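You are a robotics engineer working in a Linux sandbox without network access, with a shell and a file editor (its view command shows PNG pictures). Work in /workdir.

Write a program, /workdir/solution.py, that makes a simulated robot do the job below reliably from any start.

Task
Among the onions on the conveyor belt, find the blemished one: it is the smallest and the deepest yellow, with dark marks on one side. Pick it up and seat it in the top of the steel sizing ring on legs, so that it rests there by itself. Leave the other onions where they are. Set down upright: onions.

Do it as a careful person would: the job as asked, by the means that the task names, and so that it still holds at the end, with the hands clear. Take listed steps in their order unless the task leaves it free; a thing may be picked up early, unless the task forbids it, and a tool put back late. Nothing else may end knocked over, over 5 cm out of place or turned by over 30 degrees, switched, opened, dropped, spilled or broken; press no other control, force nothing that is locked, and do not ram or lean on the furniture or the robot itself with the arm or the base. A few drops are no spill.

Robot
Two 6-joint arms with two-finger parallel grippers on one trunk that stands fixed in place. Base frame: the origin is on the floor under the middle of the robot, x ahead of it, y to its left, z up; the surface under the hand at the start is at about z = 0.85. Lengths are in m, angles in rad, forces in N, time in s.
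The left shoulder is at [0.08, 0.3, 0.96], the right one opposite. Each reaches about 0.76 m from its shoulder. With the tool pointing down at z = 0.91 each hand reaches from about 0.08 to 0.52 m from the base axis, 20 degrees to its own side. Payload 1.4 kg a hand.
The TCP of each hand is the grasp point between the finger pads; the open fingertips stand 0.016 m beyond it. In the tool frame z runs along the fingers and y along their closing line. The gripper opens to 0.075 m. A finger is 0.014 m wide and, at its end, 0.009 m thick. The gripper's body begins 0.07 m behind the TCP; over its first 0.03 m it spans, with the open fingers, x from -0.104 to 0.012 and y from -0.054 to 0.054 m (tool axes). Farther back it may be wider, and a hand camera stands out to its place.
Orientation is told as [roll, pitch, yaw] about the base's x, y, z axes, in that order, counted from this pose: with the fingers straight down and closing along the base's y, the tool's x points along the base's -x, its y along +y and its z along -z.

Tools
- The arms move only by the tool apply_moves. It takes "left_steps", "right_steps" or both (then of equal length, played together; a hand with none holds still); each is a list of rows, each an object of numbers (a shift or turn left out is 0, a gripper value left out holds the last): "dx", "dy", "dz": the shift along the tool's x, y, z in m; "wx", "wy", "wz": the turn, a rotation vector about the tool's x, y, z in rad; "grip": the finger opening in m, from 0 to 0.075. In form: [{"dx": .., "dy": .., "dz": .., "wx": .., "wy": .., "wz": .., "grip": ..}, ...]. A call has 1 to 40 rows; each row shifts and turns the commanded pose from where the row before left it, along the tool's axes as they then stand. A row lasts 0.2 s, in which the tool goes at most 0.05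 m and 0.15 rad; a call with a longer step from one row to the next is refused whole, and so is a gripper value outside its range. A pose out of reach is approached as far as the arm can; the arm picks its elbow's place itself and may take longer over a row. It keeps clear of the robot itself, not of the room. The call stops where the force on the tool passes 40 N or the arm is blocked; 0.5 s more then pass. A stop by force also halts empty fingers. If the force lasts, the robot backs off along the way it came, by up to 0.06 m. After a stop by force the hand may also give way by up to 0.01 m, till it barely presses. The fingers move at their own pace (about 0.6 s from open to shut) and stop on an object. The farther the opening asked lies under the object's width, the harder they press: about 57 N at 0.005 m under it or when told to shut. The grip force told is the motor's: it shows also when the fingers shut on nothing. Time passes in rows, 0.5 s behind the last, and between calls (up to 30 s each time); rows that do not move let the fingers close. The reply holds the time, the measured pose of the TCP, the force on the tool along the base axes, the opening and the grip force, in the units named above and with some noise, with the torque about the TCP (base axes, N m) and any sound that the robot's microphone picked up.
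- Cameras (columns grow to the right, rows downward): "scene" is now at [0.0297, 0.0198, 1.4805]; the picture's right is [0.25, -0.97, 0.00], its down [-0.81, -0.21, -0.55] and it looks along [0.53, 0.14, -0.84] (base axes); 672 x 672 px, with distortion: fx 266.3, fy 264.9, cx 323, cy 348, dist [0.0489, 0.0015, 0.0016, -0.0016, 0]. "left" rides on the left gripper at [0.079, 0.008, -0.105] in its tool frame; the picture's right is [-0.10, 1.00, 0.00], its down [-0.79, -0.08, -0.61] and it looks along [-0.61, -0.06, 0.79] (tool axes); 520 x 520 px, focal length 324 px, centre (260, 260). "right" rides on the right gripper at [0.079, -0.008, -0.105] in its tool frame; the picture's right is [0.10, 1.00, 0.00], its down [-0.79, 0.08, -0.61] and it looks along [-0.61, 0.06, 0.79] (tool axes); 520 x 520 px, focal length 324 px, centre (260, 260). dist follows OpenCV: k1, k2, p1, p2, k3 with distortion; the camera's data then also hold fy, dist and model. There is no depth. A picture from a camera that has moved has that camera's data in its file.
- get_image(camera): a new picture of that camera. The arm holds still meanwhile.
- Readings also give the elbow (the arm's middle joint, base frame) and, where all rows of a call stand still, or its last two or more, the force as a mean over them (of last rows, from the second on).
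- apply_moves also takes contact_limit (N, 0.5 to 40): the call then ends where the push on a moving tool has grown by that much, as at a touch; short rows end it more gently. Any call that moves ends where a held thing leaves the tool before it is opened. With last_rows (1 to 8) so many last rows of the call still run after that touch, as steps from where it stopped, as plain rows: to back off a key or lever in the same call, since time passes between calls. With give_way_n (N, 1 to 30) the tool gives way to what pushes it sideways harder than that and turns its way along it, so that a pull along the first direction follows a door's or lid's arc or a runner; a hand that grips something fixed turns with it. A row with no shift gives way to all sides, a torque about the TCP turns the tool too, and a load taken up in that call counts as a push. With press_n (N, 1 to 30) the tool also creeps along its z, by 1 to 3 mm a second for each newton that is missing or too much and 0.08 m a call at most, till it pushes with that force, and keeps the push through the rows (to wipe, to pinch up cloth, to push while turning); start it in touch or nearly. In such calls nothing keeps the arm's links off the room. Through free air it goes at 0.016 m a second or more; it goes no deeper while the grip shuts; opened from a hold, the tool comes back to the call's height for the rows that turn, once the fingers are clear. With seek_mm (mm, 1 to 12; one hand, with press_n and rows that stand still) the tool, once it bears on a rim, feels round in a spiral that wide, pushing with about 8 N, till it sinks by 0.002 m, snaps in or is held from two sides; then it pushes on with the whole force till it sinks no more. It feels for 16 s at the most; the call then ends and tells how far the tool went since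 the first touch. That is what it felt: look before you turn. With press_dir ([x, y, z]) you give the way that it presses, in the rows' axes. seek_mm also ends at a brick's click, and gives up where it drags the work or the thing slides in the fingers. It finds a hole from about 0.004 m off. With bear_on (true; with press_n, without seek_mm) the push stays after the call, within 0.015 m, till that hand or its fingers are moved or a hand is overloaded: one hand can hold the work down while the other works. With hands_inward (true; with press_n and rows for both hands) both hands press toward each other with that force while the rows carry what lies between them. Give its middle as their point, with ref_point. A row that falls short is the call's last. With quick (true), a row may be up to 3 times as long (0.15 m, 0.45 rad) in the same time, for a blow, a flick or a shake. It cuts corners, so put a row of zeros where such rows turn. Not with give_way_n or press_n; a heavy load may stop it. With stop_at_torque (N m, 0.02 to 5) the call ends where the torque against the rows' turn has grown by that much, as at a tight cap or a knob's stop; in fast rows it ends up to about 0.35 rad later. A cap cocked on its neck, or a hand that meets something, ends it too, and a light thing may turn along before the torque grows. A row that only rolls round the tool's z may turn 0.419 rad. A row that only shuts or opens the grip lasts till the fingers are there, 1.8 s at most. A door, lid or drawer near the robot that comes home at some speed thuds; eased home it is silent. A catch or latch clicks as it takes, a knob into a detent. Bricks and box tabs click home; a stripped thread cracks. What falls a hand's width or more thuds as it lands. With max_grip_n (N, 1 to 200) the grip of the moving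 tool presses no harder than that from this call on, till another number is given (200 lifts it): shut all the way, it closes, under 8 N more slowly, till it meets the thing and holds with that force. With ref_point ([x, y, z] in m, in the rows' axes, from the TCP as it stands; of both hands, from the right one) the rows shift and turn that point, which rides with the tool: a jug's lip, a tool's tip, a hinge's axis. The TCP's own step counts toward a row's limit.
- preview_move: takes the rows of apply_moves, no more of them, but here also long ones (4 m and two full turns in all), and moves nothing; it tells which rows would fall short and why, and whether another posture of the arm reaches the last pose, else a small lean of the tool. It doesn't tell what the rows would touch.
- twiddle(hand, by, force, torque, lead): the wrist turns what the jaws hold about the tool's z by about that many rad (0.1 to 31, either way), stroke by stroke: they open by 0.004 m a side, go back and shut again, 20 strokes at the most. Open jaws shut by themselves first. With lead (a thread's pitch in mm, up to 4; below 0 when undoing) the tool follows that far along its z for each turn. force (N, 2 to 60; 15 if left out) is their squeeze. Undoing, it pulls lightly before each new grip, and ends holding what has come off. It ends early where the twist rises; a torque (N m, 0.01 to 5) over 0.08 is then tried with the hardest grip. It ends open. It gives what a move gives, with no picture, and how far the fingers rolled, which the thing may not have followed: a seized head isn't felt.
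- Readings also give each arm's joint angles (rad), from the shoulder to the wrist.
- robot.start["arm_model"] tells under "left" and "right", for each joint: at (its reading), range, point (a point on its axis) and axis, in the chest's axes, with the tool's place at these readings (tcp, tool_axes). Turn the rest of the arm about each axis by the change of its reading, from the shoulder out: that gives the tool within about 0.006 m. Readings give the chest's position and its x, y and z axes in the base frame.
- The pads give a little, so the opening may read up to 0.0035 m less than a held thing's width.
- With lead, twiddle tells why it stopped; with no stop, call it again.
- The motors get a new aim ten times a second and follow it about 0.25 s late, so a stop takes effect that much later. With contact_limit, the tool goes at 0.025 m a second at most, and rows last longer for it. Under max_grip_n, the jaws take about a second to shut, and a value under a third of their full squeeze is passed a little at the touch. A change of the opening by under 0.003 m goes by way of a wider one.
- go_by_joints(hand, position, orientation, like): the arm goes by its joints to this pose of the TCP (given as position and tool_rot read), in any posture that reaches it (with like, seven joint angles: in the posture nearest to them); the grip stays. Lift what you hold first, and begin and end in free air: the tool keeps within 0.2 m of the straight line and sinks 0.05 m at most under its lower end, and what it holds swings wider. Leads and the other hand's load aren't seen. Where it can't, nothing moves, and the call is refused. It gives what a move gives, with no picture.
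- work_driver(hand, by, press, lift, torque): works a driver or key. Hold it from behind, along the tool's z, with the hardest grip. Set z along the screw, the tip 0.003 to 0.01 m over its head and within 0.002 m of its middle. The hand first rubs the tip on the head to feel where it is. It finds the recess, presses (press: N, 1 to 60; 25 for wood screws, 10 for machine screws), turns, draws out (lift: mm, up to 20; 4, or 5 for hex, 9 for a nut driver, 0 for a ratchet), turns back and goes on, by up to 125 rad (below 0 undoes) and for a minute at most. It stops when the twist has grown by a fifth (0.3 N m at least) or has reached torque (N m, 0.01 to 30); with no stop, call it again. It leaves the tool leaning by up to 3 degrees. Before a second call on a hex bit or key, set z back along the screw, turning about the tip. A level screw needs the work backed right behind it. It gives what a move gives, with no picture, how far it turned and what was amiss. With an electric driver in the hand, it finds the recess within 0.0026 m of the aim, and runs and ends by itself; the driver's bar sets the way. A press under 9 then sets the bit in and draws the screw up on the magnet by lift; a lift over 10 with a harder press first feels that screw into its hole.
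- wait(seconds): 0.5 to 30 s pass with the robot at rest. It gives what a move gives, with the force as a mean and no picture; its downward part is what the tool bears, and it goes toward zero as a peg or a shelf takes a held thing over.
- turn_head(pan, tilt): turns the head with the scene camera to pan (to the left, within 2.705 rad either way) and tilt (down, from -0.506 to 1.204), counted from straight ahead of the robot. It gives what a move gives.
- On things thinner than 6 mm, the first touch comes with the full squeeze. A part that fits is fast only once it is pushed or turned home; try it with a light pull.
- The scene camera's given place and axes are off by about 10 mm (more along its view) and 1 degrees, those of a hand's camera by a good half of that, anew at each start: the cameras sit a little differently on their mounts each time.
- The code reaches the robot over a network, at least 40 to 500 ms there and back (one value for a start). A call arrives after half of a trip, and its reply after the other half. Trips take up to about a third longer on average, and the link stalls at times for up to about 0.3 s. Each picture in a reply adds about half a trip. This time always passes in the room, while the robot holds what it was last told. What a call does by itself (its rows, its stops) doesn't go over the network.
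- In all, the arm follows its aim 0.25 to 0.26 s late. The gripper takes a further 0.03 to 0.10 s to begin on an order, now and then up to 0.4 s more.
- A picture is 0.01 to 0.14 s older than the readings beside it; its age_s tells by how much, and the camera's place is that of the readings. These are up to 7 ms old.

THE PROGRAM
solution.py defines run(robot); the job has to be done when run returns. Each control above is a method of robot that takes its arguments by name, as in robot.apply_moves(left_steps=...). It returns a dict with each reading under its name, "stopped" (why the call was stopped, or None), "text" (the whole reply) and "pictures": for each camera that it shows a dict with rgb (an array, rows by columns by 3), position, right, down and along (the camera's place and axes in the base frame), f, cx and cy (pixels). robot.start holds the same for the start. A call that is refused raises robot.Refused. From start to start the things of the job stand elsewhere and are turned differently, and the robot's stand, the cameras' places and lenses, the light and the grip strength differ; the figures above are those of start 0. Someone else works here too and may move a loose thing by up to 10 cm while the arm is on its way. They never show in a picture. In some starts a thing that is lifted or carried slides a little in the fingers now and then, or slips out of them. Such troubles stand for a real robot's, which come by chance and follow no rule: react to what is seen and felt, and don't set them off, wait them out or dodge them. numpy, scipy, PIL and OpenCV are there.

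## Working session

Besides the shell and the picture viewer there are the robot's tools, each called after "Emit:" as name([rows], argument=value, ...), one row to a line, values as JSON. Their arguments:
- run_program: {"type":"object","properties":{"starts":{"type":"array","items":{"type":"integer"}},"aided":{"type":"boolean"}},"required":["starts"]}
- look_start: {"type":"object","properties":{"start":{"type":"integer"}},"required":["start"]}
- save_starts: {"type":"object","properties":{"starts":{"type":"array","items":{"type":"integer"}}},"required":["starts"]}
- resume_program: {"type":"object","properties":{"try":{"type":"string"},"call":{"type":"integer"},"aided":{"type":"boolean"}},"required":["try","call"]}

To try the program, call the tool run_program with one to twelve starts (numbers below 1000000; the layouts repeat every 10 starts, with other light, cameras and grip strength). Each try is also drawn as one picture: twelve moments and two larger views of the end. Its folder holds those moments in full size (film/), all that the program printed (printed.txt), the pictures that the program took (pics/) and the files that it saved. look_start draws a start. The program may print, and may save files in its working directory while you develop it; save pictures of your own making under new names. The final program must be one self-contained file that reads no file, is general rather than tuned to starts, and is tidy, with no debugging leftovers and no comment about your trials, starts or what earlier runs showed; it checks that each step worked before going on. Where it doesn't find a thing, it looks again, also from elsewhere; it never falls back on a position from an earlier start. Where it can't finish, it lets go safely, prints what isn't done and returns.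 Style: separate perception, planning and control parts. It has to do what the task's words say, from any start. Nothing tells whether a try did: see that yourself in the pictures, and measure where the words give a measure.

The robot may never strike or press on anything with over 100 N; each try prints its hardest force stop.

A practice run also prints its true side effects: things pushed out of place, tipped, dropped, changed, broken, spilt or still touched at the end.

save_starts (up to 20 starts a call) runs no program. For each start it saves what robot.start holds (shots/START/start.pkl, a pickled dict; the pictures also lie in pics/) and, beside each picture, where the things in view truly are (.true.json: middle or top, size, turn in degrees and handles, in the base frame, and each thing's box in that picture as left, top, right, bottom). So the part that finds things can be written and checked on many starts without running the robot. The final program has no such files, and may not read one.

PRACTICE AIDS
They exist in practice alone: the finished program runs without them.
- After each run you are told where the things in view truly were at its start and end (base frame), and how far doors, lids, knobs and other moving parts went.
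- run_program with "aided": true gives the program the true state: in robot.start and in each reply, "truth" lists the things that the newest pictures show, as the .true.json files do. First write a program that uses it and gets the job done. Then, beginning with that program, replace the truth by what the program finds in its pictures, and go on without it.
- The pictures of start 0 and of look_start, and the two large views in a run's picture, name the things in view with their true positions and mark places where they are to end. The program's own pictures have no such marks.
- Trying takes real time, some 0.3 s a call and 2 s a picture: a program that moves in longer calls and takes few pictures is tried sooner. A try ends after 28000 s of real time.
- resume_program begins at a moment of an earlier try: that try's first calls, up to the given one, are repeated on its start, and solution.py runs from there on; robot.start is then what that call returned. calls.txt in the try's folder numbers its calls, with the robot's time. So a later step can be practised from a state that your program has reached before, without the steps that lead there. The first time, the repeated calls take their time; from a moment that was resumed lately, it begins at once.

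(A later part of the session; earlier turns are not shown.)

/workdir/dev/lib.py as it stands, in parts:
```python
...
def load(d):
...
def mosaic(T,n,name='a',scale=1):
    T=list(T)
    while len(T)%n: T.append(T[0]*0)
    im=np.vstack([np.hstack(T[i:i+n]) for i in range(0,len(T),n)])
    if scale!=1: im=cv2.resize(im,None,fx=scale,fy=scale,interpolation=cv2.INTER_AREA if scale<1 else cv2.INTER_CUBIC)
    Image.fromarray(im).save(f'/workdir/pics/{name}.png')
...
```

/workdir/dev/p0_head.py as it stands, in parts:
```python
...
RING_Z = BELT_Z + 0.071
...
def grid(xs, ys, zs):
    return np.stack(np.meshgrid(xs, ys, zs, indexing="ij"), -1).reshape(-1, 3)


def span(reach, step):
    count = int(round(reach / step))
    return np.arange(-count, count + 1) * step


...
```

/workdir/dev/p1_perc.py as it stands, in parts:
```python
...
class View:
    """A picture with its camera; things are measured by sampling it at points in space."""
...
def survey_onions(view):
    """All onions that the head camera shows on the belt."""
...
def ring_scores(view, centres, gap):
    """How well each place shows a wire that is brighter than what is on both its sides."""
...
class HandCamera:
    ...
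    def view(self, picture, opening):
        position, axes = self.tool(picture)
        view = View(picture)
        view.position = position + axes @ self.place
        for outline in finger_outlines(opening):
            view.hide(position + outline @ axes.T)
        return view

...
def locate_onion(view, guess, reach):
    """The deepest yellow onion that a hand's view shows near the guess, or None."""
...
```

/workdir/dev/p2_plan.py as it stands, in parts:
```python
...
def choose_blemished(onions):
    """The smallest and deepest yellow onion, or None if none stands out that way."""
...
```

```bash
cd /workdir/dev; cat p2_plan.py
```

```text
# ---------------------------------------------------------------- planning

CARRY_Z = BELT_Z + 0.14         # hand and load pass over everything on the belt
GRASP_POINT = np.array([-0.001, 0.0, 0.005])    # the onion's middle, in the tool frame
HAND_BOXES = np.array([         # the open hand in its tool frame: two corners each
    *[[[low_x, way * OPEN / 2, low_z], [high_x, way * (OPEN / 2 + thick), high_z]]
      for way in (-1, 1) for low_x, high_x, thick, low_z, high_z in (
          (-0.015, 0.007, 0.009, -0.012, 0.016), (-0.035, 0.008, 0.016, -0.035, -0.012),
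          (-0.060, 0.010, 0.028, -0.070, -0.035))],
    [[-0.104, -0.066, -0.100], [0.012, 0.066, -0.070]],     # body
    [[-0.090, -0.045, -0.240], [0.000, 0.045, -0.100]],     # motor and wrist
    [[0.000, -0.015, -0.135], [0.075, 0.015, -0.108]],      # camera's stalk
    [[0.073, -0.020, -0.125], [0.097, 0.020, -0.101]]])     # camera


class Kinematics:
    """Turns an arm's joint angles into tool poses and back."""

    ELBOW = 2

    def __init__(self, start, side):
        model = start["arm_model"][side]
        used = [i for i, axis in enumerate(model["axis"]) if np.linalg.norm(axis) > 0.5]
        chest, origin = np.array(start["chest axes"]), np.array(start["chest position"])
        self.rest = np.array(model["at"])[used]
        self.limits = np.array(model["range"])[used]
        self.limits[self.ELBOW, 0] = 0.3
        self.points = np.array(model["point"])[used] @ chest + origin
        self.axes = unit(np.array(model["axis"])[used] @ chest)
        self.tcp = np.array(model["tcp"]) @ chest + origin
        self.tool = Rotation.from_matrix((np.array(model["tool_axes"]) @ chest).T).as_matrix()

    def heading_to(self, place):
        return np.arctan2(place[1] - self.points[0, 1], place[0] - self.points[0, 0])

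    def pose(self, angles):
        return self._forward(angles)[:2]

    def angles(self, position, axes):
        """The joint angles that bring the tool nearest to the pose."""
        angles = self.rest
        low, high = self.limits.T
        for _ in range(30):
            tcp, tool, jacobian = self._forward(angles)
            error = np.r_[position - tcp, 0.2 * rotation_vector(axes @ tool.T)]
            step = self._step(jacobian, error)
            stuck = (angles <= low) & (step < 0) | (angles >= high) & (step > 0)
            if stuck.any():
                step = self._step(jacobian * ~stuck, error)
            if np.abs(step).max() < 5e-5:
                break
            angles = np.clip(angles + step * min(1, 0.4 / np.abs(step).max()), low, high)
        return angles

    def levers(self, position, axes):
        """As columns, how the first three joints each shift the tool in this pose."""
        return self._forward(self.angles(position, axes))[2][:3, :3]

    def strain(self, position, axes):
        """0 for an easy pose, up to 1 as the elbow straightens; infinite if out of reach."""
        angles = self.angles(position, axes)
        room = np.minimum(angles - self.limits[:, 0], self.limits[:, 1] - angles)
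        if (room.min() < 0.05 or room[self.ELBOW] < 0.25
                or np.linalg.norm(self.pose(angles)[0] - position) > 0.001):
            return np.inf
        return np.exp((0.25 - room[self.ELBOW]) / 0.2)

    @staticmethod
    def _step(jacobian, error):
        return np.linalg.solve(jacobian.T @ jacobian + 1e-5 * np.eye(6), jacobian.T @ error)

    def _forward(self, angles):
        turn, shift, points, axes = np.eye(3), np.zeros(3), [], []
        for point, axis, change in zip(self.points, self.axes, angles - self.rest):
            points.append(turn @ point + shift)
            axes.append(turn @ axis)
            turn = turn @ rotation(axis * change)
            shift = points[-1] - turn @ point
        tcp = turn @ self.tcp + shift
        jacobian = np.c_[np.cross(axes, tcp - np.array(points)), 0.2 * np.array(axes)].T
        return tcp, turn @ self.tool, jacobian


@dataclass
class Plan:
    side: str
    tilt: float                 # the same at belt and ring, so that the onion stays upright
    pick_heading: float
    place_heading: float
    cost: float


def choose_blemished(onions):
    """The smallest and deepest yellow onion, or None if none stands out that way."""
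    if len(onions) < 2:
        return None
    best, second = sorted(onions, key=lambda onion: 10 * onion.radius - onion.depth_of_yellow)[:2]
    usual = np.median([onion.depth_of_yellow for onion in onions if onion is not best])
    stands_out = best.depth_of_yellow > max(1.2 * usual, second.depth_of_yellow)
    return best if stands_out and best.radius < ONION_RADIUS + 0.0035 else None


def onion_balls(onions):
    """Obstacles, as rows of x, y, z and radius; the margin covers necks and roots."""
    return np.array([[*onion.centre, onion.radius + 0.003] for onion in onions]).reshape(-1, 4)


def ring_balls(centre):
    """The ring and the cone that its legs stand in, as obstacles."""
    return np.array([[*(centre[:2] + radius * spoke), z, 0.005] for spoke in circle(24)
                     for radius, z in np.linspace([RING_RADIUS, RING_Z], [RING_FOOT, BELT_Z], 5)])


def way_back(heading, tilt):
    """The direction in which the hand leaves the grasp, and from which it comes."""
    return -attitude(heading, 0.55 * tilt)[:, 2]


def clearance(positions, axes, balls):
    """The least gap between the open hand at these places and the obstacles or the belt."""
    low, high = HAND_BOXES.min(axis=1), HAND_BOXES.max(axis=1)
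    lowest = np.minimum(low * axes[2], high * axes[2]).sum(axis=1).min()
    local = ((balls[:, :3] - positions[:, None]) @ axes)[:, :, None]
    gaps = np.linalg.norm(local - np.clip(local, low, high), axis=-1) - balls[:, 3:]
    return min(gaps.min(initial=1.0), positions[:, 2].min() + lowest - BELT_Z + 0.008)


def best_heading(arm, centre, tilt, balls, leave):
    """The least cost of bringing the hand to an onion at centre, and the heading for it."""
    options = []
    for swing in span(np.radians(60), np.radians(5)):
        heading = arm.heading_to(centre) + swing
        axes, back = attitude(heading, tilt), leave(heading, tilt)
        rises = np.linspace(0, CARRY_Z - centre[2], 8)
        path = centre - axes @ GRASP_POINT + np.outer(rises / back[2], back)
        gap = clearance(path, axes, balls)
        if gap > -0.004:
            options.append((np.exp(-gap / 0.008) + 0.15 * swing ** 2, heading, path, axes))
    best = np.inf, None
    for cost, heading, path, axes in sorted(options, key=lambda option: option[0]):
        if cost < best[0]:
            cost += arm.strain(path[0], axes)
        if cost < best[0] and arm.strain(path[-1], axes) < np.inf:
            best = cost, heading
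    return best


def plan_seating(arm, ring, tilt, others):
    return best_heading(arm, ring + SEAT_HEIGHT * UP, tilt, onion_balls(others), lambda *_: UP)


def make_plan(arms, scene):
    """The hand, tilt and headings with the most room at the belt and at the ring, or None."""
    balls = np.r_[onion_balls(scene.others), ring_balls(scene.ring)]
    best = None
    for side, arm in arms.items():
        for tilt in np.radians(np.arange(30, 70, 2)):
            straight = attitude(arm.heading_to(scene.target), tilt)
            cost = (tilt - np.radians(40)) ** 2
            if arm.strain(scene.target - straight @ GRASP_POINT, straight) == np.inf:
                continue
            pick_cost, pick_heading = best_heading(arm, scene.target, tilt, balls, way_back)
            if cost + pick_cost < (best.cost if best else np.inf):
                place_cost, place_heading = plan_seating(arm, scene.ring, tilt, scene.others)
                cost += pick_cost + place_cost
                if cost < (best.cost if best else np.inf):
                    best = Plan(side, tilt, pick_heading, place_heading, cost)
    return best


def lookout_pose(arm, place):
    """A pose high over the belt from which the hand's camera has the place in mid-picture."""
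    heading = arm.heading_to(place)
    for short in np.arange(0.10, 0.4, 0.02):
        position = np.r_[place[:2], CARRY_Z] - short * ahead(heading)
        axes = attitude(heading, min(0.35 + 1.5 * short, 0.8))
        if arm.strain(position, axes) < 0.4:
            break
    return position, axes


def waiting_pose(arm, tilt):
    """Over the belt, but out of the head camera's view of its middle."""
    position = np.array([0.52, 1.25 * arm.points[0, 1], CARRY_Z])
    return position, attitude(arm.heading_to(position), tilt)


def parking_pose(side):
    """Up and back, clear of the belt and of the head camera's view."""
    way = 1 if side == "left" else -1
    return np.array([0.28, way * 0.42, CARRY_Z + 0.02]), attitude(way * 0.5, 0.3)
```

```bash
cd /workdir/dev; cat p3_ctrl.py p9_dev.py; cat sm.py lib.py
```

```text
# ----------------------------------------------------------------- control

GRIP_FORCE = 30.0
JOINT_SLACK = np.array([2.0, 8.0, 5.0, 5.0, 4.0, 4.0]) / 1000     # lead that overcomes friction


class Hand:
    """One arm with its gripper and camera.

    The joints are soft and stick, so the tool rests up to a centimetre off its
    command.  Coarse moves just aim the command; fine ones go by the readings and
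    take up each joint's slack.
    """

    def __init__(self, robot, side):
        self.robot, self.side = robot, side
        self.arm = Kinematics(robot.start, side)
        self.camera = HandCamera(robot.start, side)
        self.calibrated = False
        self.position, self.axes = self.command = tool_pose(robot.start, side)
        self.opening = robot.start[side + "_gripper_width"]
        self.lead = np.zeros(6)     # of each joint's command, within its slack

    def _play(self, rows, **options):
        for first in range(0, len(rows), 40):
            try:
                reading = self.robot.apply_moves(
                    **{self.side + "_steps": rows[first:first + 40]}, **options)
            except self.robot.Refused as refusal:
                self.command = self.position, self.axes
                raise Setback(f"a move was refused: {refusal}") from refusal
            self.position, self.axes = tool_pose(reading, self.side)
            self.opening = reading[self.side + "_gripper_width"]
            if reading["stopped"]:
                self.command = self.position, self.axes
                raise Setback(f"a move was stopped: {reading['stopped']}")

    def travel(self, goal, goal_axes, stride=0.03):
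        """Takes the command to a pose in a straight line, starting and ending gently."""
        position, axes = self.command
        turn = rotation_vector(axes.T @ goal_axes)
        count = 3 + int(max(np.linalg.norm(goal - position) / stride, np.linalg.norm(turn) / 0.1))
        shares = np.r_[0.5, np.ones(count - 2), 0.5] / (count - 1)
        rows = []
        for share in shares:
            step = share * np.r_[(goal - position) @ axes, turn]
            rows.append(dict(zip(("dx", "dy", "dz", "wx", "wy", "wz"), map(float, step))))
            axes = axes @ rotation(share * turn)
        change = self.arm.angles(goal, goal_axes) - self.arm.angles(*self.command)
        self.lead = np.clip(self.lead + change, -JOINT_SLACK, JOINT_SLACK)
        self.command = goal, goal_axes
        self._play(rows)

    def _turn_joints(self, change, stride):
        slack = np.where(change != 0, np.sign(change) * JOINT_SLACK - self.lead, 0)
        self.travel(*self.arm.pose(self.arm.angles(*self.command) + change + slack), stride)

    def bring(self, point, goal, axes, stride=0.008):
        """Brings a point of the tool frame to the goal, and the tool to the given axes."""
        self._turn_joints(self.arm.angles(goal - axes @ point, axes)
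                          - self.arm.angles(self.position, self.axes), stride)
        trace("   bring err", (self.from_tool(point) - goal) * 1e3, "rot", rotation_vector(self.axes @ axes.T) * 1e3)

    def nudge(self, way):
        """Shifts the tool by a few millimetres; the wrist and any joint not needed stay stuck."""
        levers = self.arm.levers(self.position, self.axes)
        change = np.linalg.solve(levers, way)
        change[np.abs(change) * np.linalg.norm(levers, axis=0) < 0.0007] = 0
        self._turn_joints(np.r_[change, 0, 0, 0], 0.004)

    def settle(self, point, goal, across, upward):
        """Nudges a point of the tool frame to the goal; whether it got within the tolerances."""
        for tries_left in range(8, -1, -1):
            miss = goal - self.from_tool(point)
            trace("   miss", miss * 1e3)
            if np.linalg.norm(miss[:2]) < across and abs(miss[2]) < upward:
                return True
            if tries_left:
                self.nudge(0.8 * miss)
        return False

    def rise(self, direction=UP, stride=0.012):
        """Goes up to carrying height along a direction."""
        missing = CARRY_Z - self.position[2]
        if missing > 0.015:
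            goal = self.position + missing * direction / direction[2]
            self.bring(np.zeros(3), goal, self.axes, stride)

    def park(self):
        position, axes = parking_pose(self.side)
        if np.linalg.norm(self.position - position) > 0.03:
            self.rise(stride=0.03)
            self.travel(position, axes, stride=0.04)

    def grip(self, opening):
        self._play([{"grip": opening}, {}], max_grip_n=GRIP_FORCE)

    def holds_onion(self):
        return 1.5 * ONION_RADIUS < self.opening < OPEN - 0.003

    def look(self):
        picture = self.robot.get_image(camera=self.side)["pictures"][self.side]
        if not self.calibrated and self.opening > OPEN - 0.002:
            self.calibrated = self.camera.calibrate(
                [self.robot.start["pictures"][self.side], picture], self.opening)
        self.position, self.axes = self.camera.tool(picture)
        return self.camera.view(picture, self.opening)

    def to_tool(self, point):
        return (point - self.position) @ self.axes

    def from_tool(self, point):
        return self.position + self.axes @ point


class Job:
    """The steps of the job; each checks its result and raises Setback if that is amiss."""

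    ATTEMPTS = 7

    def __init__(self, robot):
        self.robot = robot
        self.hands = {side: Hand(robot, side) for side in ("left", "right")}
        self.hand = self.hands["left"]
        self.target, self.others, self.ring = None, [], None    # as the head camera has them
        self.offset = np.zeros(3)   # from the head camera's places to the hand's
        self.plan = None
        self.way_out = UP
        self.source = None          # where the onion was picked up
        self.held = None            # its middle in the tool frame while it is in the hand

    def run(self):
        for _ in range(self.ATTEMPTS):
            try:
                if self.held is None:
                    self.clear_hands()
                    if self.is_seated():
                        return True
                    self.survey()
                    self.pick()
                else:
                    self.find_ring_again()
                self.seat()
            except Setback as setback:
                print(f"Setback: {setback}.")
                trace("SETBACK", setback)
        return False

    def clear_hands(self):
        if self.hand.opening < OPEN - 0.002:
            self.hand.grip(OPEN)
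        self.hand.rise(self.way_out)
        self.way_out = UP
        for hand in self.hands.values():
            hand.park()

    def head_views(self):
        for pan, tilt in ((0.0, 0.85), (0.4, 0.8), (-0.4, 0.8)):
            self.robot.turn_head(pan=pan, tilt=tilt)
            yield View(self.robot.get_image(camera="scene")["pictures"]["scene"])

    def is_seated(self):
        return self.source is not None and any(
            shows_seated(view, self.ring) for view in self.head_views())

    def survey(self):
        """Finds the onions and the ring with the head camera, and plans the job."""
        for view in self.head_views():
            onions = survey_onions(view)
            target, ring = choose_blemished(onions), survey_ring(view)
            if target is not None and ring is not None:
                break
        else:
            raise Setback("the blemished onion or the ring is not in sight")
        self.target, self.ring = target.centre, ring
        self.others = [onion for onion in onions if onion is not target]
        self.plan = make_plan({side: hand.arm for side, hand in self.hands.items()},
                              self.target, self.others, self.ring)
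        trace("plan", self.plan and (self.plan.side, np.round(np.degrees([self.plan.tilt, self.plan.pick_heading, self.plan.place_heading])), round(self.plan.cost, 2)), self.target, self.ring)
        if self.plan is None:
            raise Setback("neither hand has room to take the onion to the ring")
        self.hand = self.hands[self.plan.side]

    def find_target(self, guess, reach):
        onion = locate_onion(self.hand.look(), guess, reach)
        if onion is None:
            raise Setback("the onion is no longer where it was")
        trace("onion", onion.centre, self.hand.to_tool(onion.centre) * 1e3, onion.depth_of_yellow, onion.support)
        return onion.centre

    def pick(self):
        hand, plan = self.hand, self.plan
        axes, back = attitude(plan.pick_heading, plan.tilt), way_back(plan.pick_heading, plan.tilt)
        hand.travel(*lookout_pose(hand.arm, self.target))
        centre = self.find_target(self.target, 0.03)
        hand.travel(centre - axes @ GRASP_POINT + 0.095 * back / back[2], axes)
        centre = self.find_target(centre, 0.02)
        self.way_out = back
        for distance in (0.06, 0.035, 0.01):
            hand.bring(GRASP_POINT, centre + distance * back, axes)
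            centre = self.find_target(centre, 0.012)
        hand.settle(GRASP_POINT, centre, 0.0025, 0.0025)
        centre = self.find_target(centre, 0.012)
        if not hand.settle(GRASP_POINT, centre, 0.004, 0.004):
            raise Setback("the fingers do not get round the onion")
        self.source, self.offset = centre, centre - self.target
        hand.grip(0.0)
        self.held = hand.to_tool(centre)
        self.watch_load()
        hand.rise(back)
        self.way_out = UP
        self.watch_load()

    def watch_load(self):
        """Looks where the onion sits in the fingers; returns the view with it masked out."""
        hand = self.hand
        view = hand.look()
        if not hand.holds_onion():
            self.held = None
            raise Setback("the onion is not in the fingers")
        onion = locate_onion(view, hand.from_tool(self.held), 0.015)
        if onion is not None and onion.support > 0.7:
            self.held = hand.to_tool(onion.centre)
        trace("held", self.held * 1e3, hand.opening, onion and onion.support)
        centre = hand.from_tool(self.held)
        view.hide(centre + 1.06 * ONION_RADIUS * view.across(centre, 32))
        return view

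    def find_ring(self, guess, reach):
        """The ring's middle; its level plane corrects the lean in the hand's readings."""
        ring = locate_ring(self.watch_load(), guess, reach)
        if ring is None:
            raise Setback("the ring is no longer where it was")
        onion = self.hand.from_tool(self.held)
        centre = onion + rotation(np.cross(ring.normal, UP)) @ (ring.centre - onion)
        trace("ring", centre, np.degrees(ring.normal[:2]), ring.support, "gap", (onion - centre) * 1e3)
        return centre

    def find_ring_again(self):
        """Takes the load aside, finds the ring with the head camera and plans the seating anew."""
        hand, plan = self.hand, self.plan
        self.watch_load()
        hand.rise(self.way_out)
        self.way_out = UP
        hand.travel(*waiting_pose(hand.arm, plan.tilt))
        for view in self.head_views():
            ring = survey_ring(view)
            seating = ring is not None and plan_seating(hand.arm, ring, plan.tilt, survey_onions(view))
            if seating:
                self.ring, plan.place_heading = ring, seating[1]
                return
        raise Setback("the ring is out of sight or out of reach")

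    def seat(self):
        hand, plan = self.hand, self.plan
        centre = self.ring + self.offset
        axes = attitude(plan.place_heading, plan.tilt)
        hand.travel(np.r_[centre[:2], CARRY_Z + 0.01] - axes @ self.held, axes, stride=0.02)
        centre = self.find_ring(centre, 0.03)
        for height in (0.04, 0.025):
            hand.bring(self.held, centre + (SEAT_HEIGHT + height) * UP, axes)
            centre = self.find_ring(centre, 0.01)
        seat = centre + SEAT_HEIGHT * UP
        hand.settle(self.held, seat + 0.015 * UP, 0.002, 0.003)
        self.watch_load()
        hand.settle(self.held, seat + 0.007 * UP, 0.001, 0.003)
        hand.look()
        for _ in range(3):
            height = (hand.from_tool(self.held) - seat)[2]
            if height > 0.0015:
                hand.nudge(-height * UP)
                trace("   down", (hand.from_tool(self.held) - seat) * 1e3)
        hand.look()
        self.ring = centre - self.offset
        self.held = None
        hand.grip(OPEN)
        hand.rise(stride=0.008)
        onion = self.find_target(seat, 0.012)
        trace("final", (onion - seat) * 1e3)


def run(robot):
    if Job(robot).run():
        print("Done: the blemished onion rests in the ring.")
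    else:
        print("Not done.")




# ---- development harness
import pickle, traceback
LOG=[];TR=[]
def trace(*a):
    t=' '.join(np.array2string(np.asarray(x),precision=1 if np.abs(x).max()>1.05 or len(x)==2 else 4,suppress_small=True) if isinstance(x,np.ndarray) else '%.3f'%x if isinstance(x,float) else str(x) for x in a)
    TR.append('[%d] %s'%(len(LOG)-1,t))
class Proxy:
    def __init__(s,r):
        s.r=r;s.start=r.start;s.Refused=r.Refused;LOG.append(('start',{},r.start))
    def __getattr__(s,n):
        f=getattr(s.r,n)
        def g(**k):
            x=f(**k);LOG.append((n,k,x))
            if x.get('stopped'): trace('STOP',x['stopped'])
            if 'truth' in x and 'pictures' in x and x['pictures']:
                b=[t for t in x['truth'] if t['name'].startswith('blem')]
                g=[t['centre'] for t in x['truth'] if 'ring' in t['name'] and 'centre' in t]
                if b: trace('      truth',b[0]['centre'],'yaw',b[0]['yaw'],'tilt',b[0]['tilt'],'ring',g)
            return x
        return g
_run=run
def run(robot):
    try: _run(Proxy(robot))
    except Exception: print(traceback.format_exc()[-600:])
    pickle.dump(LOG,open('log.pkl','wb'));open('trace.txt','w').write('\n'.join(TR)+'\n')
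import sys,glob,pickle,re,numpy as np
for d in sorted(glob.glob('/workdir/runs/%s_*'%sys.argv[1]),key=lambda d:int(d.split('start')[1])):
    t=open(d+'/trace.txt').read()
    L=pickle.load(open(d+'/log.pkl','rb'))
    tr=re.findall(r'truth (\[.*?\]) yaw (\S+) tilt (\d+)',t)
    print(d.split('/')[-1],'tilts',''.join(x[2]+' ' for x in tr[-7:]),'end',tr[-1][0] if tr else '','|',re.findall(r'down (.*)',t)[-1:],re.findall(r'final (.*)',t)[-1:],'|',' '.join(re.findall(r'\[\d+\] (?:SETBACK|STOP).*',t))[:300],'|',open(d+'/printed.txt').read().strip()[-60:].split('\n')[-1][:30])
exec(''.join(open('/workdir/dev/'+f).read() for f in ('p0_head.py','p1_perc.py','p2_plan.py')))
import pickle,glob,sys,time
from PIL import Image
np.set_printoptions(precision=1,suppress=True,linewidth=200)
def load(d):
    L=pickle.load(open(d+'/log.pkl','rb'));s=L[0][2];hc=HandCamera(s,'left');w=s['left_gripper_width'];out=[]
    for i,(n,k,r) in enumerate(L):
        w=r.get('left_gripper_width',w)
        if i and 'left' in r.get('pictures',{}):
            p=r['pictures']['left']
            if not out: hc.calibrate([s['pictures']['left'],p],w)
            out.append((i,p,w,r.get('truth')))
    return L,hc,out
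def mosaic(T,n,name='a',scale=1):
    T=list(T)
    while len(T)%n: T.append(T[0]*0)
    im=np.vstack([np.hstack(T[i:i+n]) for i in range(0,len(T),n)])
    if scale!=1: im=cv2.resize(im,None,fx=scale,fy=scale,interpolation=cv2.INTER_AREA if scale<1 else cv2.INTER_CUBIC)
    Image.fromarray(im).save(f'/workdir/pics/{name}.png')
def dots(im,v,X,c):
    for u in v.project(X): cv2.circle(im,tuple(np.int32(np.round(u))),1,c,-1)
```

```bash
cd /workdir; ls runs | tail -30; ls runs/010_start14; cat runs/010_start14/trace.txt; cat runs/010_start14/calls.txt | head -70
```

```text
002_start0
004_start2
004_start5
004_start8
004_start9
005_start3
005_start8
005_start9
006_start3
006_start8
006_start9
007_start1
007_start4
007_start6
007_start9
008_start6
008_start9
009_start6
009_start8
010_start10
010_start11
010_start12
010_start13
010_start14
010_start15
010_start16
010_start17
010_start18
010_start19
calls.txt
film
film.png
log.pkl
pics
printed.txt
solution.py
trace.txt
[1]    bring err [-0.8  0.   0.2] rot [-0.  3. -0.]
[3]    bring err [-1.3 -0.9 -1.4] rot [ 0. 10. -4.]
[6]       truth [0.583, 0.166, 0.882] yaw 73.000 tilt 0 ring []
[6] plan ('left', array([ 42., -60., -27.]), np.float64(0.16)) [0.5754 0.1586 0.8823] [0.5535 0.044  0.921 ]
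[8]       truth [0.583, 0.166, 0.882] yaw 73.000 tilt 0 ring [[0.561, 0.036, 0.886]]
[8] onion [0.5776 0.1626 0.8799] [-38.    2.4 146.7] 0.374 0.981
[10]       truth [0.583, 0.166, 0.882] yaw 73.000 tilt 0 ring [[0.561, 0.036, 0.886]]
[10] onion [0.5836 0.1687 0.8832] [ 33.9   8.7 100.2] 0.343 0.994
[11]    bring err [-0.6367  0.8313 -0.8288] rot [ 2.5  5.7 -2.1]
[12]       truth [0.583, 0.166, 0.882] yaw 73.000 tilt 0 ring [[0.561, 0.036, 0.886]]
[12] onion [0.5833 0.1664 0.8828] [16.1 -1.  63. ] 0.391 0.980
[13]    bring err [1.6 0.5 4.7] rot [-1.8 -7.   1.9]
[14]       truth [0.583, 0.166, 0.882] yaw 73.000 tilt 0 ring [[0.561, 0.036, 0.886]]
[14] onion [0.5836 0.1668 0.8824] [14.4 -1.4 41.1] 0.407 0.968
[15]    bring err [-0.3161  0.475   0.0192] rot [-1.8 -7.   1.9]
[16]       truth [0.583, 0.166, 0.882] yaw 73.000 tilt 0 ring [[0.561, 0.036, 0.886]]
[16] onion [0.5841 0.1669 0.882 ] [ 2.5  0.1 14.8] 0.401 0.931
[16]    miss [ 2.2 -3.4 -9.6]
[17]    miss [ 3.4 -1.9  0.7]
[18]    miss [-2.2  0.5 -1.3]
[19]       truth [0.583, 0.166, 0.882] yaw 73.000 tilt 0 ring [[0.561, 0.036, 0.886]]
[19] onion [0.585  0.1662 0.8813] [ 0.9 -1.5  5.8] 0.409 0.846
[19]    miss [-1.7  0.  -1.9]
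[21]       truth [0.584, 0.166, 0.882] yaw 73.000 tilt 0 ring [[0.561, 0.036, 0.886]]
[21] held [1.2 0.7 5.2] 0.064 0.817
[22]    bring err [ -4.3   0.5 -15. ] rot [10.1 36.3 -1.1]
[23]       truth [0.558, 0.202, 0.97] yaw 72.000 tilt 3 ring [[0.561, 0.036, 0.886]]
[23] held [1.  0.5 5.7] 0.064 0.915
[25]       truth [0.558, 0.052, 0.996] yaw 105.000 tilt 1 ring [[0.561, 0.036, 0.886]]
[25] held [2.1 0.9 2.6] 0.064 0.936
[25] ring [0.561  0.0526 0.9197] [ 0.3 -1.3] 0.875 gap [-3.6  4.9 76.6]
[26]    bring err [-2.2 -0.1 -3.8] rot [ 8.8 16.9 -5.4]
[27]       truth [0.56, 0.048, 0.973] yaw 105.000 tilt 1 ring [[0.561, 0.036, 0.886]]
[27] held [2.1 0.8 2.4] 0.064 0.888
[27] ring [0.5615 0.0518 0.9205] [ 0.7 -1.6] 0.875 gap [-2.6  0.5 53.5]
[28]    bring err [-0.   0.9 -3.4] rot [3.3 9.6 2.3]
[29]       truth [0.562, 0.047, 0.959] yaw 106.000 tilt 1 ring [[0.561, 0.036, 0.886]]
[29] held [2.  0.9 2.5] 0.064 0.878
[29] ring [0.5625 0.0535 0.9202] [ 0.9 -1.4] 0.830 gap [-0.3 -1.  39.6]
[29]    miss [ 0.3  1.  -6.6]
[30]    miss [0.258  0.388  0.7194]
[31]       truth [0.562, 0.047, 0.952] yaw 102.000 tilt 4 ring [[0.561, 0.036, 0.886]]
[31] held [2.6 0.9 1.9] 0.064 0.903
[31]    miss [ 0.5  0.1 -7.5]
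[32]    miss [ 0.6  0.9 -3.7]
[33]    miss [-0.5 -0.1 -2.7]
[34]       truth [0.564, 0.047, 0.947] yaw 102.000 tilt 4 ring [[0.561, 0.036, 0.886]]
[35]    down [ 3.1 -1.3  8.2]
[36]    down [ 6.3 -2.9  6.2]
[37]    down [ 9.  -4.9  5.9]
[38]       truth [0.573, 0.042, 0.944] yaw 102.000 tilt 4 ring [[0.566, 0.033, 0.89]]
[40]    bring err [ -4.8   1.6 -15.8] rot [17.3 33.9 -3. ]
[41]       truth [0.557, 0.051, 0.939] yaw 98.000 tilt 18 ring [[0.56, 0.036, 0.886]]
[41] onion [0.5581 0.0547 0.9394] [29.8  1.  20.9] 0.328 0.897
[41] final [-4.4  1.1  1.2]
[42]    bring err [0.4 1.2 1.7] rot [ 5.6  2.2 -3.9]
[45]       truth [0.557, 0.051, 0.939] yaw 98.000 tilt 18 ring []
1 3.1 s apply_moves
2 5.3 s apply_moves
3 7.2 s apply_moves
4 9.4 s apply_moves
5 10.8 s turn_head
6 10.9 s get_image
7 18.6 s apply_moves
8 18.7 s get_image
9 22.6 s apply_moves
10 22.7 s get_image
11 25.2 s apply_moves
12 25.4 s get_image
13 27.4 s apply_moves
14 27.6 s get_image
15 29.6 s apply_moves
16 29.7 s get_image
17 31.4 s apply_moves
18 32.7 s apply_moves
19 32.8 s get_image
20 34.4 s apply_moves
21 34.5 s get_image
22 38.0 s apply_moves
23 38.1 s get_image
24 41.0 s apply_moves
25 41.1 s get_image
26 43.4 s apply_moves
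27 43.5 s get_image
28 45.2 s apply_moves
29 45.3 s get_image
30 47.5 s apply_moves
31 47.6 s get_image
32 49.1 s apply_moves
33 50.3 s apply_moves
34 50.5 s get_image
35 52.2 s apply_moves
36 53.9 s apply_moves
37 55.3 s apply_moves
38 55.4 s get_image
39 56.8 s apply_moves
40 59.0 s apply_moves
41 59.1 s get_image
42 60.7 s apply_moves
43 64.2 s apply_moves
44 65.3 s turn_head
45 65.4 s get_image
```

View /workdir/start0/pics/000_scene.png

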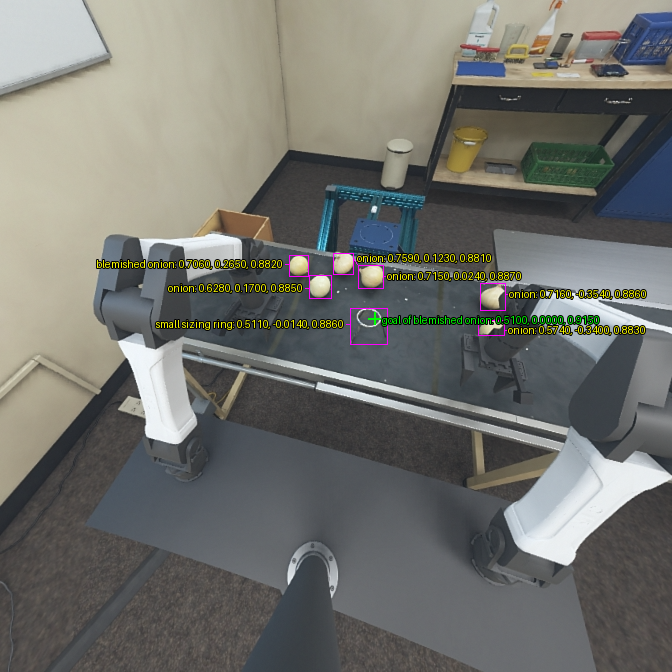

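```bash
cd /workdir/dev; cat > t_y.py <<'E'
from lib import *
T=[]
for s in (14,13,12):
    L,hc,out=load('/workdir/runs/010_start%d'%s)
    T+= [np.array(o[1]['rgb'])[100:460,80:440] for o in out[-4:]]
mosaic(T,4)
E
python3 t_y.py
```

```text
(no output)
```

View /workdir/pics/a.png

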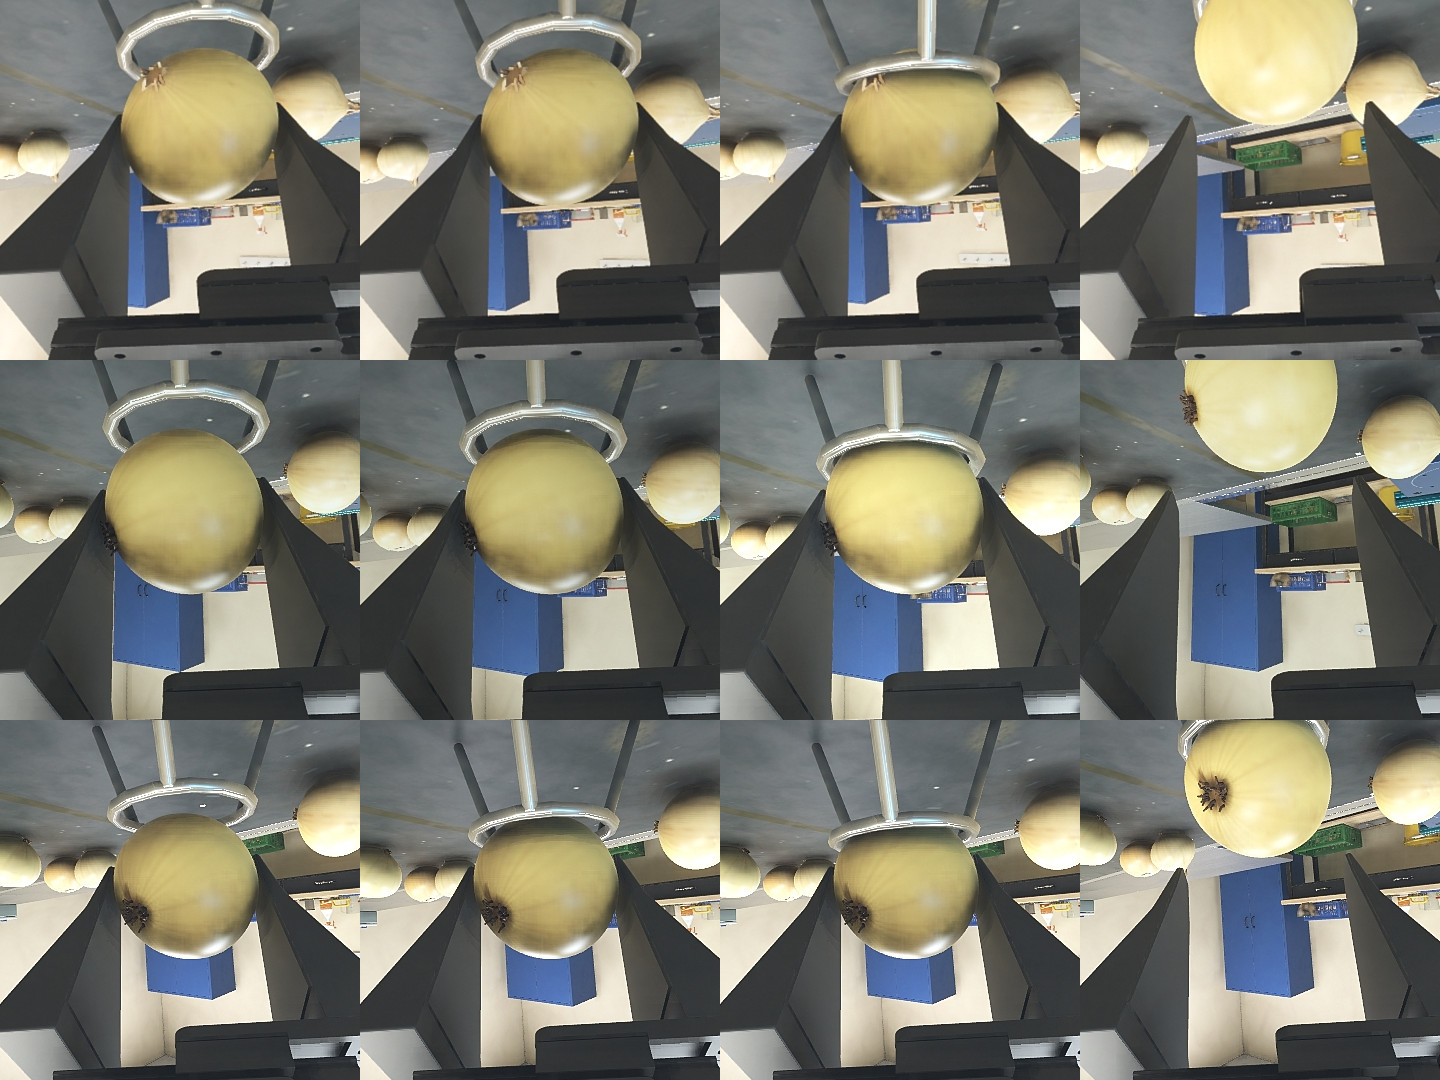

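```bash
cd /workdir/dev; cp p3_ctrl.py old/p3_c2.py; cat > t_chk.py <<'E'
from lib import *
for d in sorted(glob.glob('/workdir/runs/010_*')):
    L,hc,out=load(d)
    sc=[r['pictures']['scene'] for n,k,r in L[1:] if 'scene' in r.get('pictures',{})]
    v=View(sc[-1]); v0=View(sc[0])
    places = grid(np.arange(0.33, 0.85, 0.003), span(0.6, 0.003), [RING_Z])
    s=ring_scores(v,places,0.004); s0=ring_scores(v0,places,0.004)
    print(d[-7:],'ring score end %.2f'%s.max(),places[s.argmax()]*1e3,'start %.2f'%s0.max(),places[s0.argmax()]*1e3)
    on=survey_onions(v0);t=choose_blemished(on)
    i,p,w,tr=out[0]
    hv=hc.view(p,w)
    o=locate_onion(hv,t.centre,0.03)
    off=o.centre-t.centre
    hv.position=hv.position-off
    t0=time.time();seen=survey_onions(hv)
    print('   off',off*1e3,'yellow %.2f'%o.depth_of_yellow,'time %.1f'%(time.time()-t0))
    for q in seen:
        m=min(on,key=lambda a:np.linalg.norm(a.centre-q.centre))
        print('      d_target %3.0f'%(np.linalg.norm(q.centre-t.centre)*1e3),'err',(q.centre-m.centre)*1e3,'r %.1f y %.2f s %.2f'%(q.radius*1e3,q.depth_of_yellow,q.support))
    print('      near known:',[int(np.linalg.norm(a.centre-t.centre)*1e3) for a in on])
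E
python3 t_chk.py
```

```text
start10 ring score end 0.20 [ 357. -558.  921.] start 0.64 [498.   6. 921.]
   off [14.9 -1.3  6.1] yellow 0.34 time 0.1
      d_target   0 err [ 0.4  0.  -0.3] r 32.0 y 0.34 s 0.84
      d_target 143 err [3.9 6.6 0.7] r 34.6 y 0.15 s 0.95
      d_target 241 err [6.1 4.1 0.4] r 36.2 y 0.22 s 0.85
      d_target 122 err [ 0.5 -3.1  1. ] r 35.0 y 0.15 s 0.89
      near known: [0, 609, 680, 244, 120, 148, 606]
start11 ring score end 0.19 [ 369. -594.  921.] start 0.65 [525.  45. 921.]
   off [-16.2   0.5   5. ] yellow 0.22 time 0.1
      d_target   2 err [ 1.1 -0.3 -1. ] r 32.2 y 0.22 s 0.90
      d_target  88 err [-12.8  -1.2  -1.1] r 33.9 y 0.12 s 0.44
      d_target 145 err [11.4  7.9  0.6] r 37.6 y 0.21 s 0.77
      d_target 535 err [ 87.  -48.8   6.3] r 41.3 y 0.17 s 0.72
      near known: [0, 535, 432, 138, 93, 168, 461, 602, 598]
start12 ring score end 0.26 [ 330. -594.  921.] start 0.65 [510. -39. 921.]
   off [-5.2 -8.9 10. ] yellow 0.33 time 0.1
      d_target 157 err [-4.2  0.  -3.1] r 31.0 y 0.20 s 0.69
      d_target 123 err [-0.5 -3.9 -0.5] r 33.6 y 0.19 s 0.45
      d_target 104 err [ 1.7 -2.7 -0.2] r 35.6 y 0.25 s 0.67
      d_target   1 err [ 0.7 -0.4 -0.5] r 32.1 y 0.33 s 0.99
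      near known: [0, 377, 101, 470, 160, 127, 399]
start13 ring score end 0.19 [768. 249. 921.] start 0.64 [501.  12. 921.]
   off [ 5.4 -9.6 -7.1] yellow 0.35 time 0.1
      d_target 151 err [  8.4 -12.   -3.1] r 31.2 y 0.17 s 0.77
      d_target  89 err [ 6.3 -2.8  0.7] r 35.1 y 0.21 s 0.47
      d_target 115 err [-4.2 -3.3 -1. ] r 35.1 y 0.24 s 0.71
      d_target   1 err [ 0.5 -0.2 -0.4] r 32.1 y 0.35 s 0.93
      d_target 404 err [-23.9  30.6  -7.2] r 26.4 y 0.16 s 0.64
      near known: [0, 419, 508, 116, 145, 89, 437]
start14 ring score end 0.26 [ 354. -594.  921.] start 0.65 [555.  45. 921.]
   off [ 2.2  4.  -2.4] yellow 0.37 time 0.1
      d_target   0 err [ 0.3 -0.1 -0.3] r 32.1 y 0.37 s 0.98
      d_target 198 err [-12.8  -4.9  -1. ] r 35.0 y 0.23 s 0.66
      d_target 113 err [ 2.1 -4.3  1.2] r 35.5 y 0.20 s 0.68
      d_target 201 err [-10.3  -6.2  -1.2] r 34.7 y 0.22 s 0.66
      d_target 124 err [ 17.1 -10.5  -3.2] r 31.0 y 0.18 s 0.62
      near known: [0, 454, 568, 206, 224, 113, 500, 562]
start15 ring score end 0.21 [ 360. -573.  921.] start 0.65 [510.  51. 921.]
   off [-3.1 -5.9  1.6] yellow 0.32 time 0.1
      d_target   1 err [ 0.7 -0.2 -0.5] r 32.1 y 0.32 s 0.91
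      d_target 180 err [  9.3 -12.8  -4.6] r 30.7 y 0.10 s 0.79
      d_target  95 err [ 0.1 -2.6 -0.9] r 33.7 y 0.17 s 0.52
      d_target 504 err [31.2 27.  -5.1] r 31.0 y 0.12 s 0.55
      d_target 454 err [-12.2  -6.2   1.8] r 35.9 y 0.15 s 0.76
      near known: [0, 420, 522, 143, 173, 97, 451]
start16 ring score end 0.23 [ 390. -513.  921.] start 0.63 [573.   0. 921.]
   off [-21.7   5.    6.1] yellow 0.31 time 0.1
      d_target 138 err [-8.9  4.  -0.3] r 34.8 y 0.13 s 0.52
      d_target  85 err [-2.9 -5.2 -1.1] r 33.5 y 0.16 s 0.45
      d_target 116 err [ 1.6  3.1 -1. ] r 35.4 y 0.20 s 0.71
      d_target   2 err [ 1.4 -0.5 -1. ] r 32.2 y 0.31 s 0.98
      d_target 558 err [ 28.6 -33.   -6.6] r 29.8 y 0.18 s 0.55
      d_target 493 err [15.6 30.6 -1.7] r 34.7 y 0.12 s 0.48
      near known: [0, 424, 520, 116, 90, 144, 447]
start17 ring score end 0.21 [ 357. -564.  921.] start 0.64 [504.   9. 921.]
   off [ 7.4 -6.3  6. ] yellow 0.33 time 0.1
      d_target  88 err [ 1.  -0.9  0.5] r 34.4 y 0.18 s 0.44
      d_target 155 err [16.6 -7.  -2.4] r 31.4 y 0.16 s 0.89
      d_target 117 err [ 2.9 -2.1  0.4] r 36.0 y 0.21 s 0.73
      d_target   0 err [-0.3  0.1  0.2] r 32.0 y 0.33 s 0.99
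      d_target  24 err [-22.2   7.7   4.9] r 36.7 y 0.25 s 0.41
      near known: [0, 414, 506, 113, 88, 140, 435]
start18 ring score end 0.24 [ 369. -576.  921.] start 0.65 [510.  12. 921.]
   off [ -1.5 -17.9   1.3] yellow 0.34 time 0.1
      d_target   1 err [ 1.  -0.5 -0.8] r 32.2 y 0.34 s 0.99
      d_target 114 err [ 2.1 -6.  -0.1] r 34.9 y 0.22 s 0.70
      d_target 218 err [ 0.5 -7.3 -1.4] r 35.4 y 0.16 s 0.60
      near known: [0, 579, 465, 213, 114, 229, 510]
start19 ring score end 0.18 [747. 426. 921.] start 0.63 [492.  39. 921.]
   off [23.6  6.5 10.4] yellow 0.35 time 0.1
      d_target  86 err [-8.2  1.1 -3.7] r 32.4 y 0.20 s 0.69
      d_target   1 err [ 1.3 -0.1 -0.6] r 32.1 y 0.35 s 0.74
      d_target 193 err [-13.1   5.8  -1.1] r 35.2 y 0.20 s 0.81
      d_target 130 err [-6.9  2.5 -0.4] r 34.3 y 0.10 s 0.65
      near known: [0, 643, 195, 577, 87, 124, 565, 626]
```

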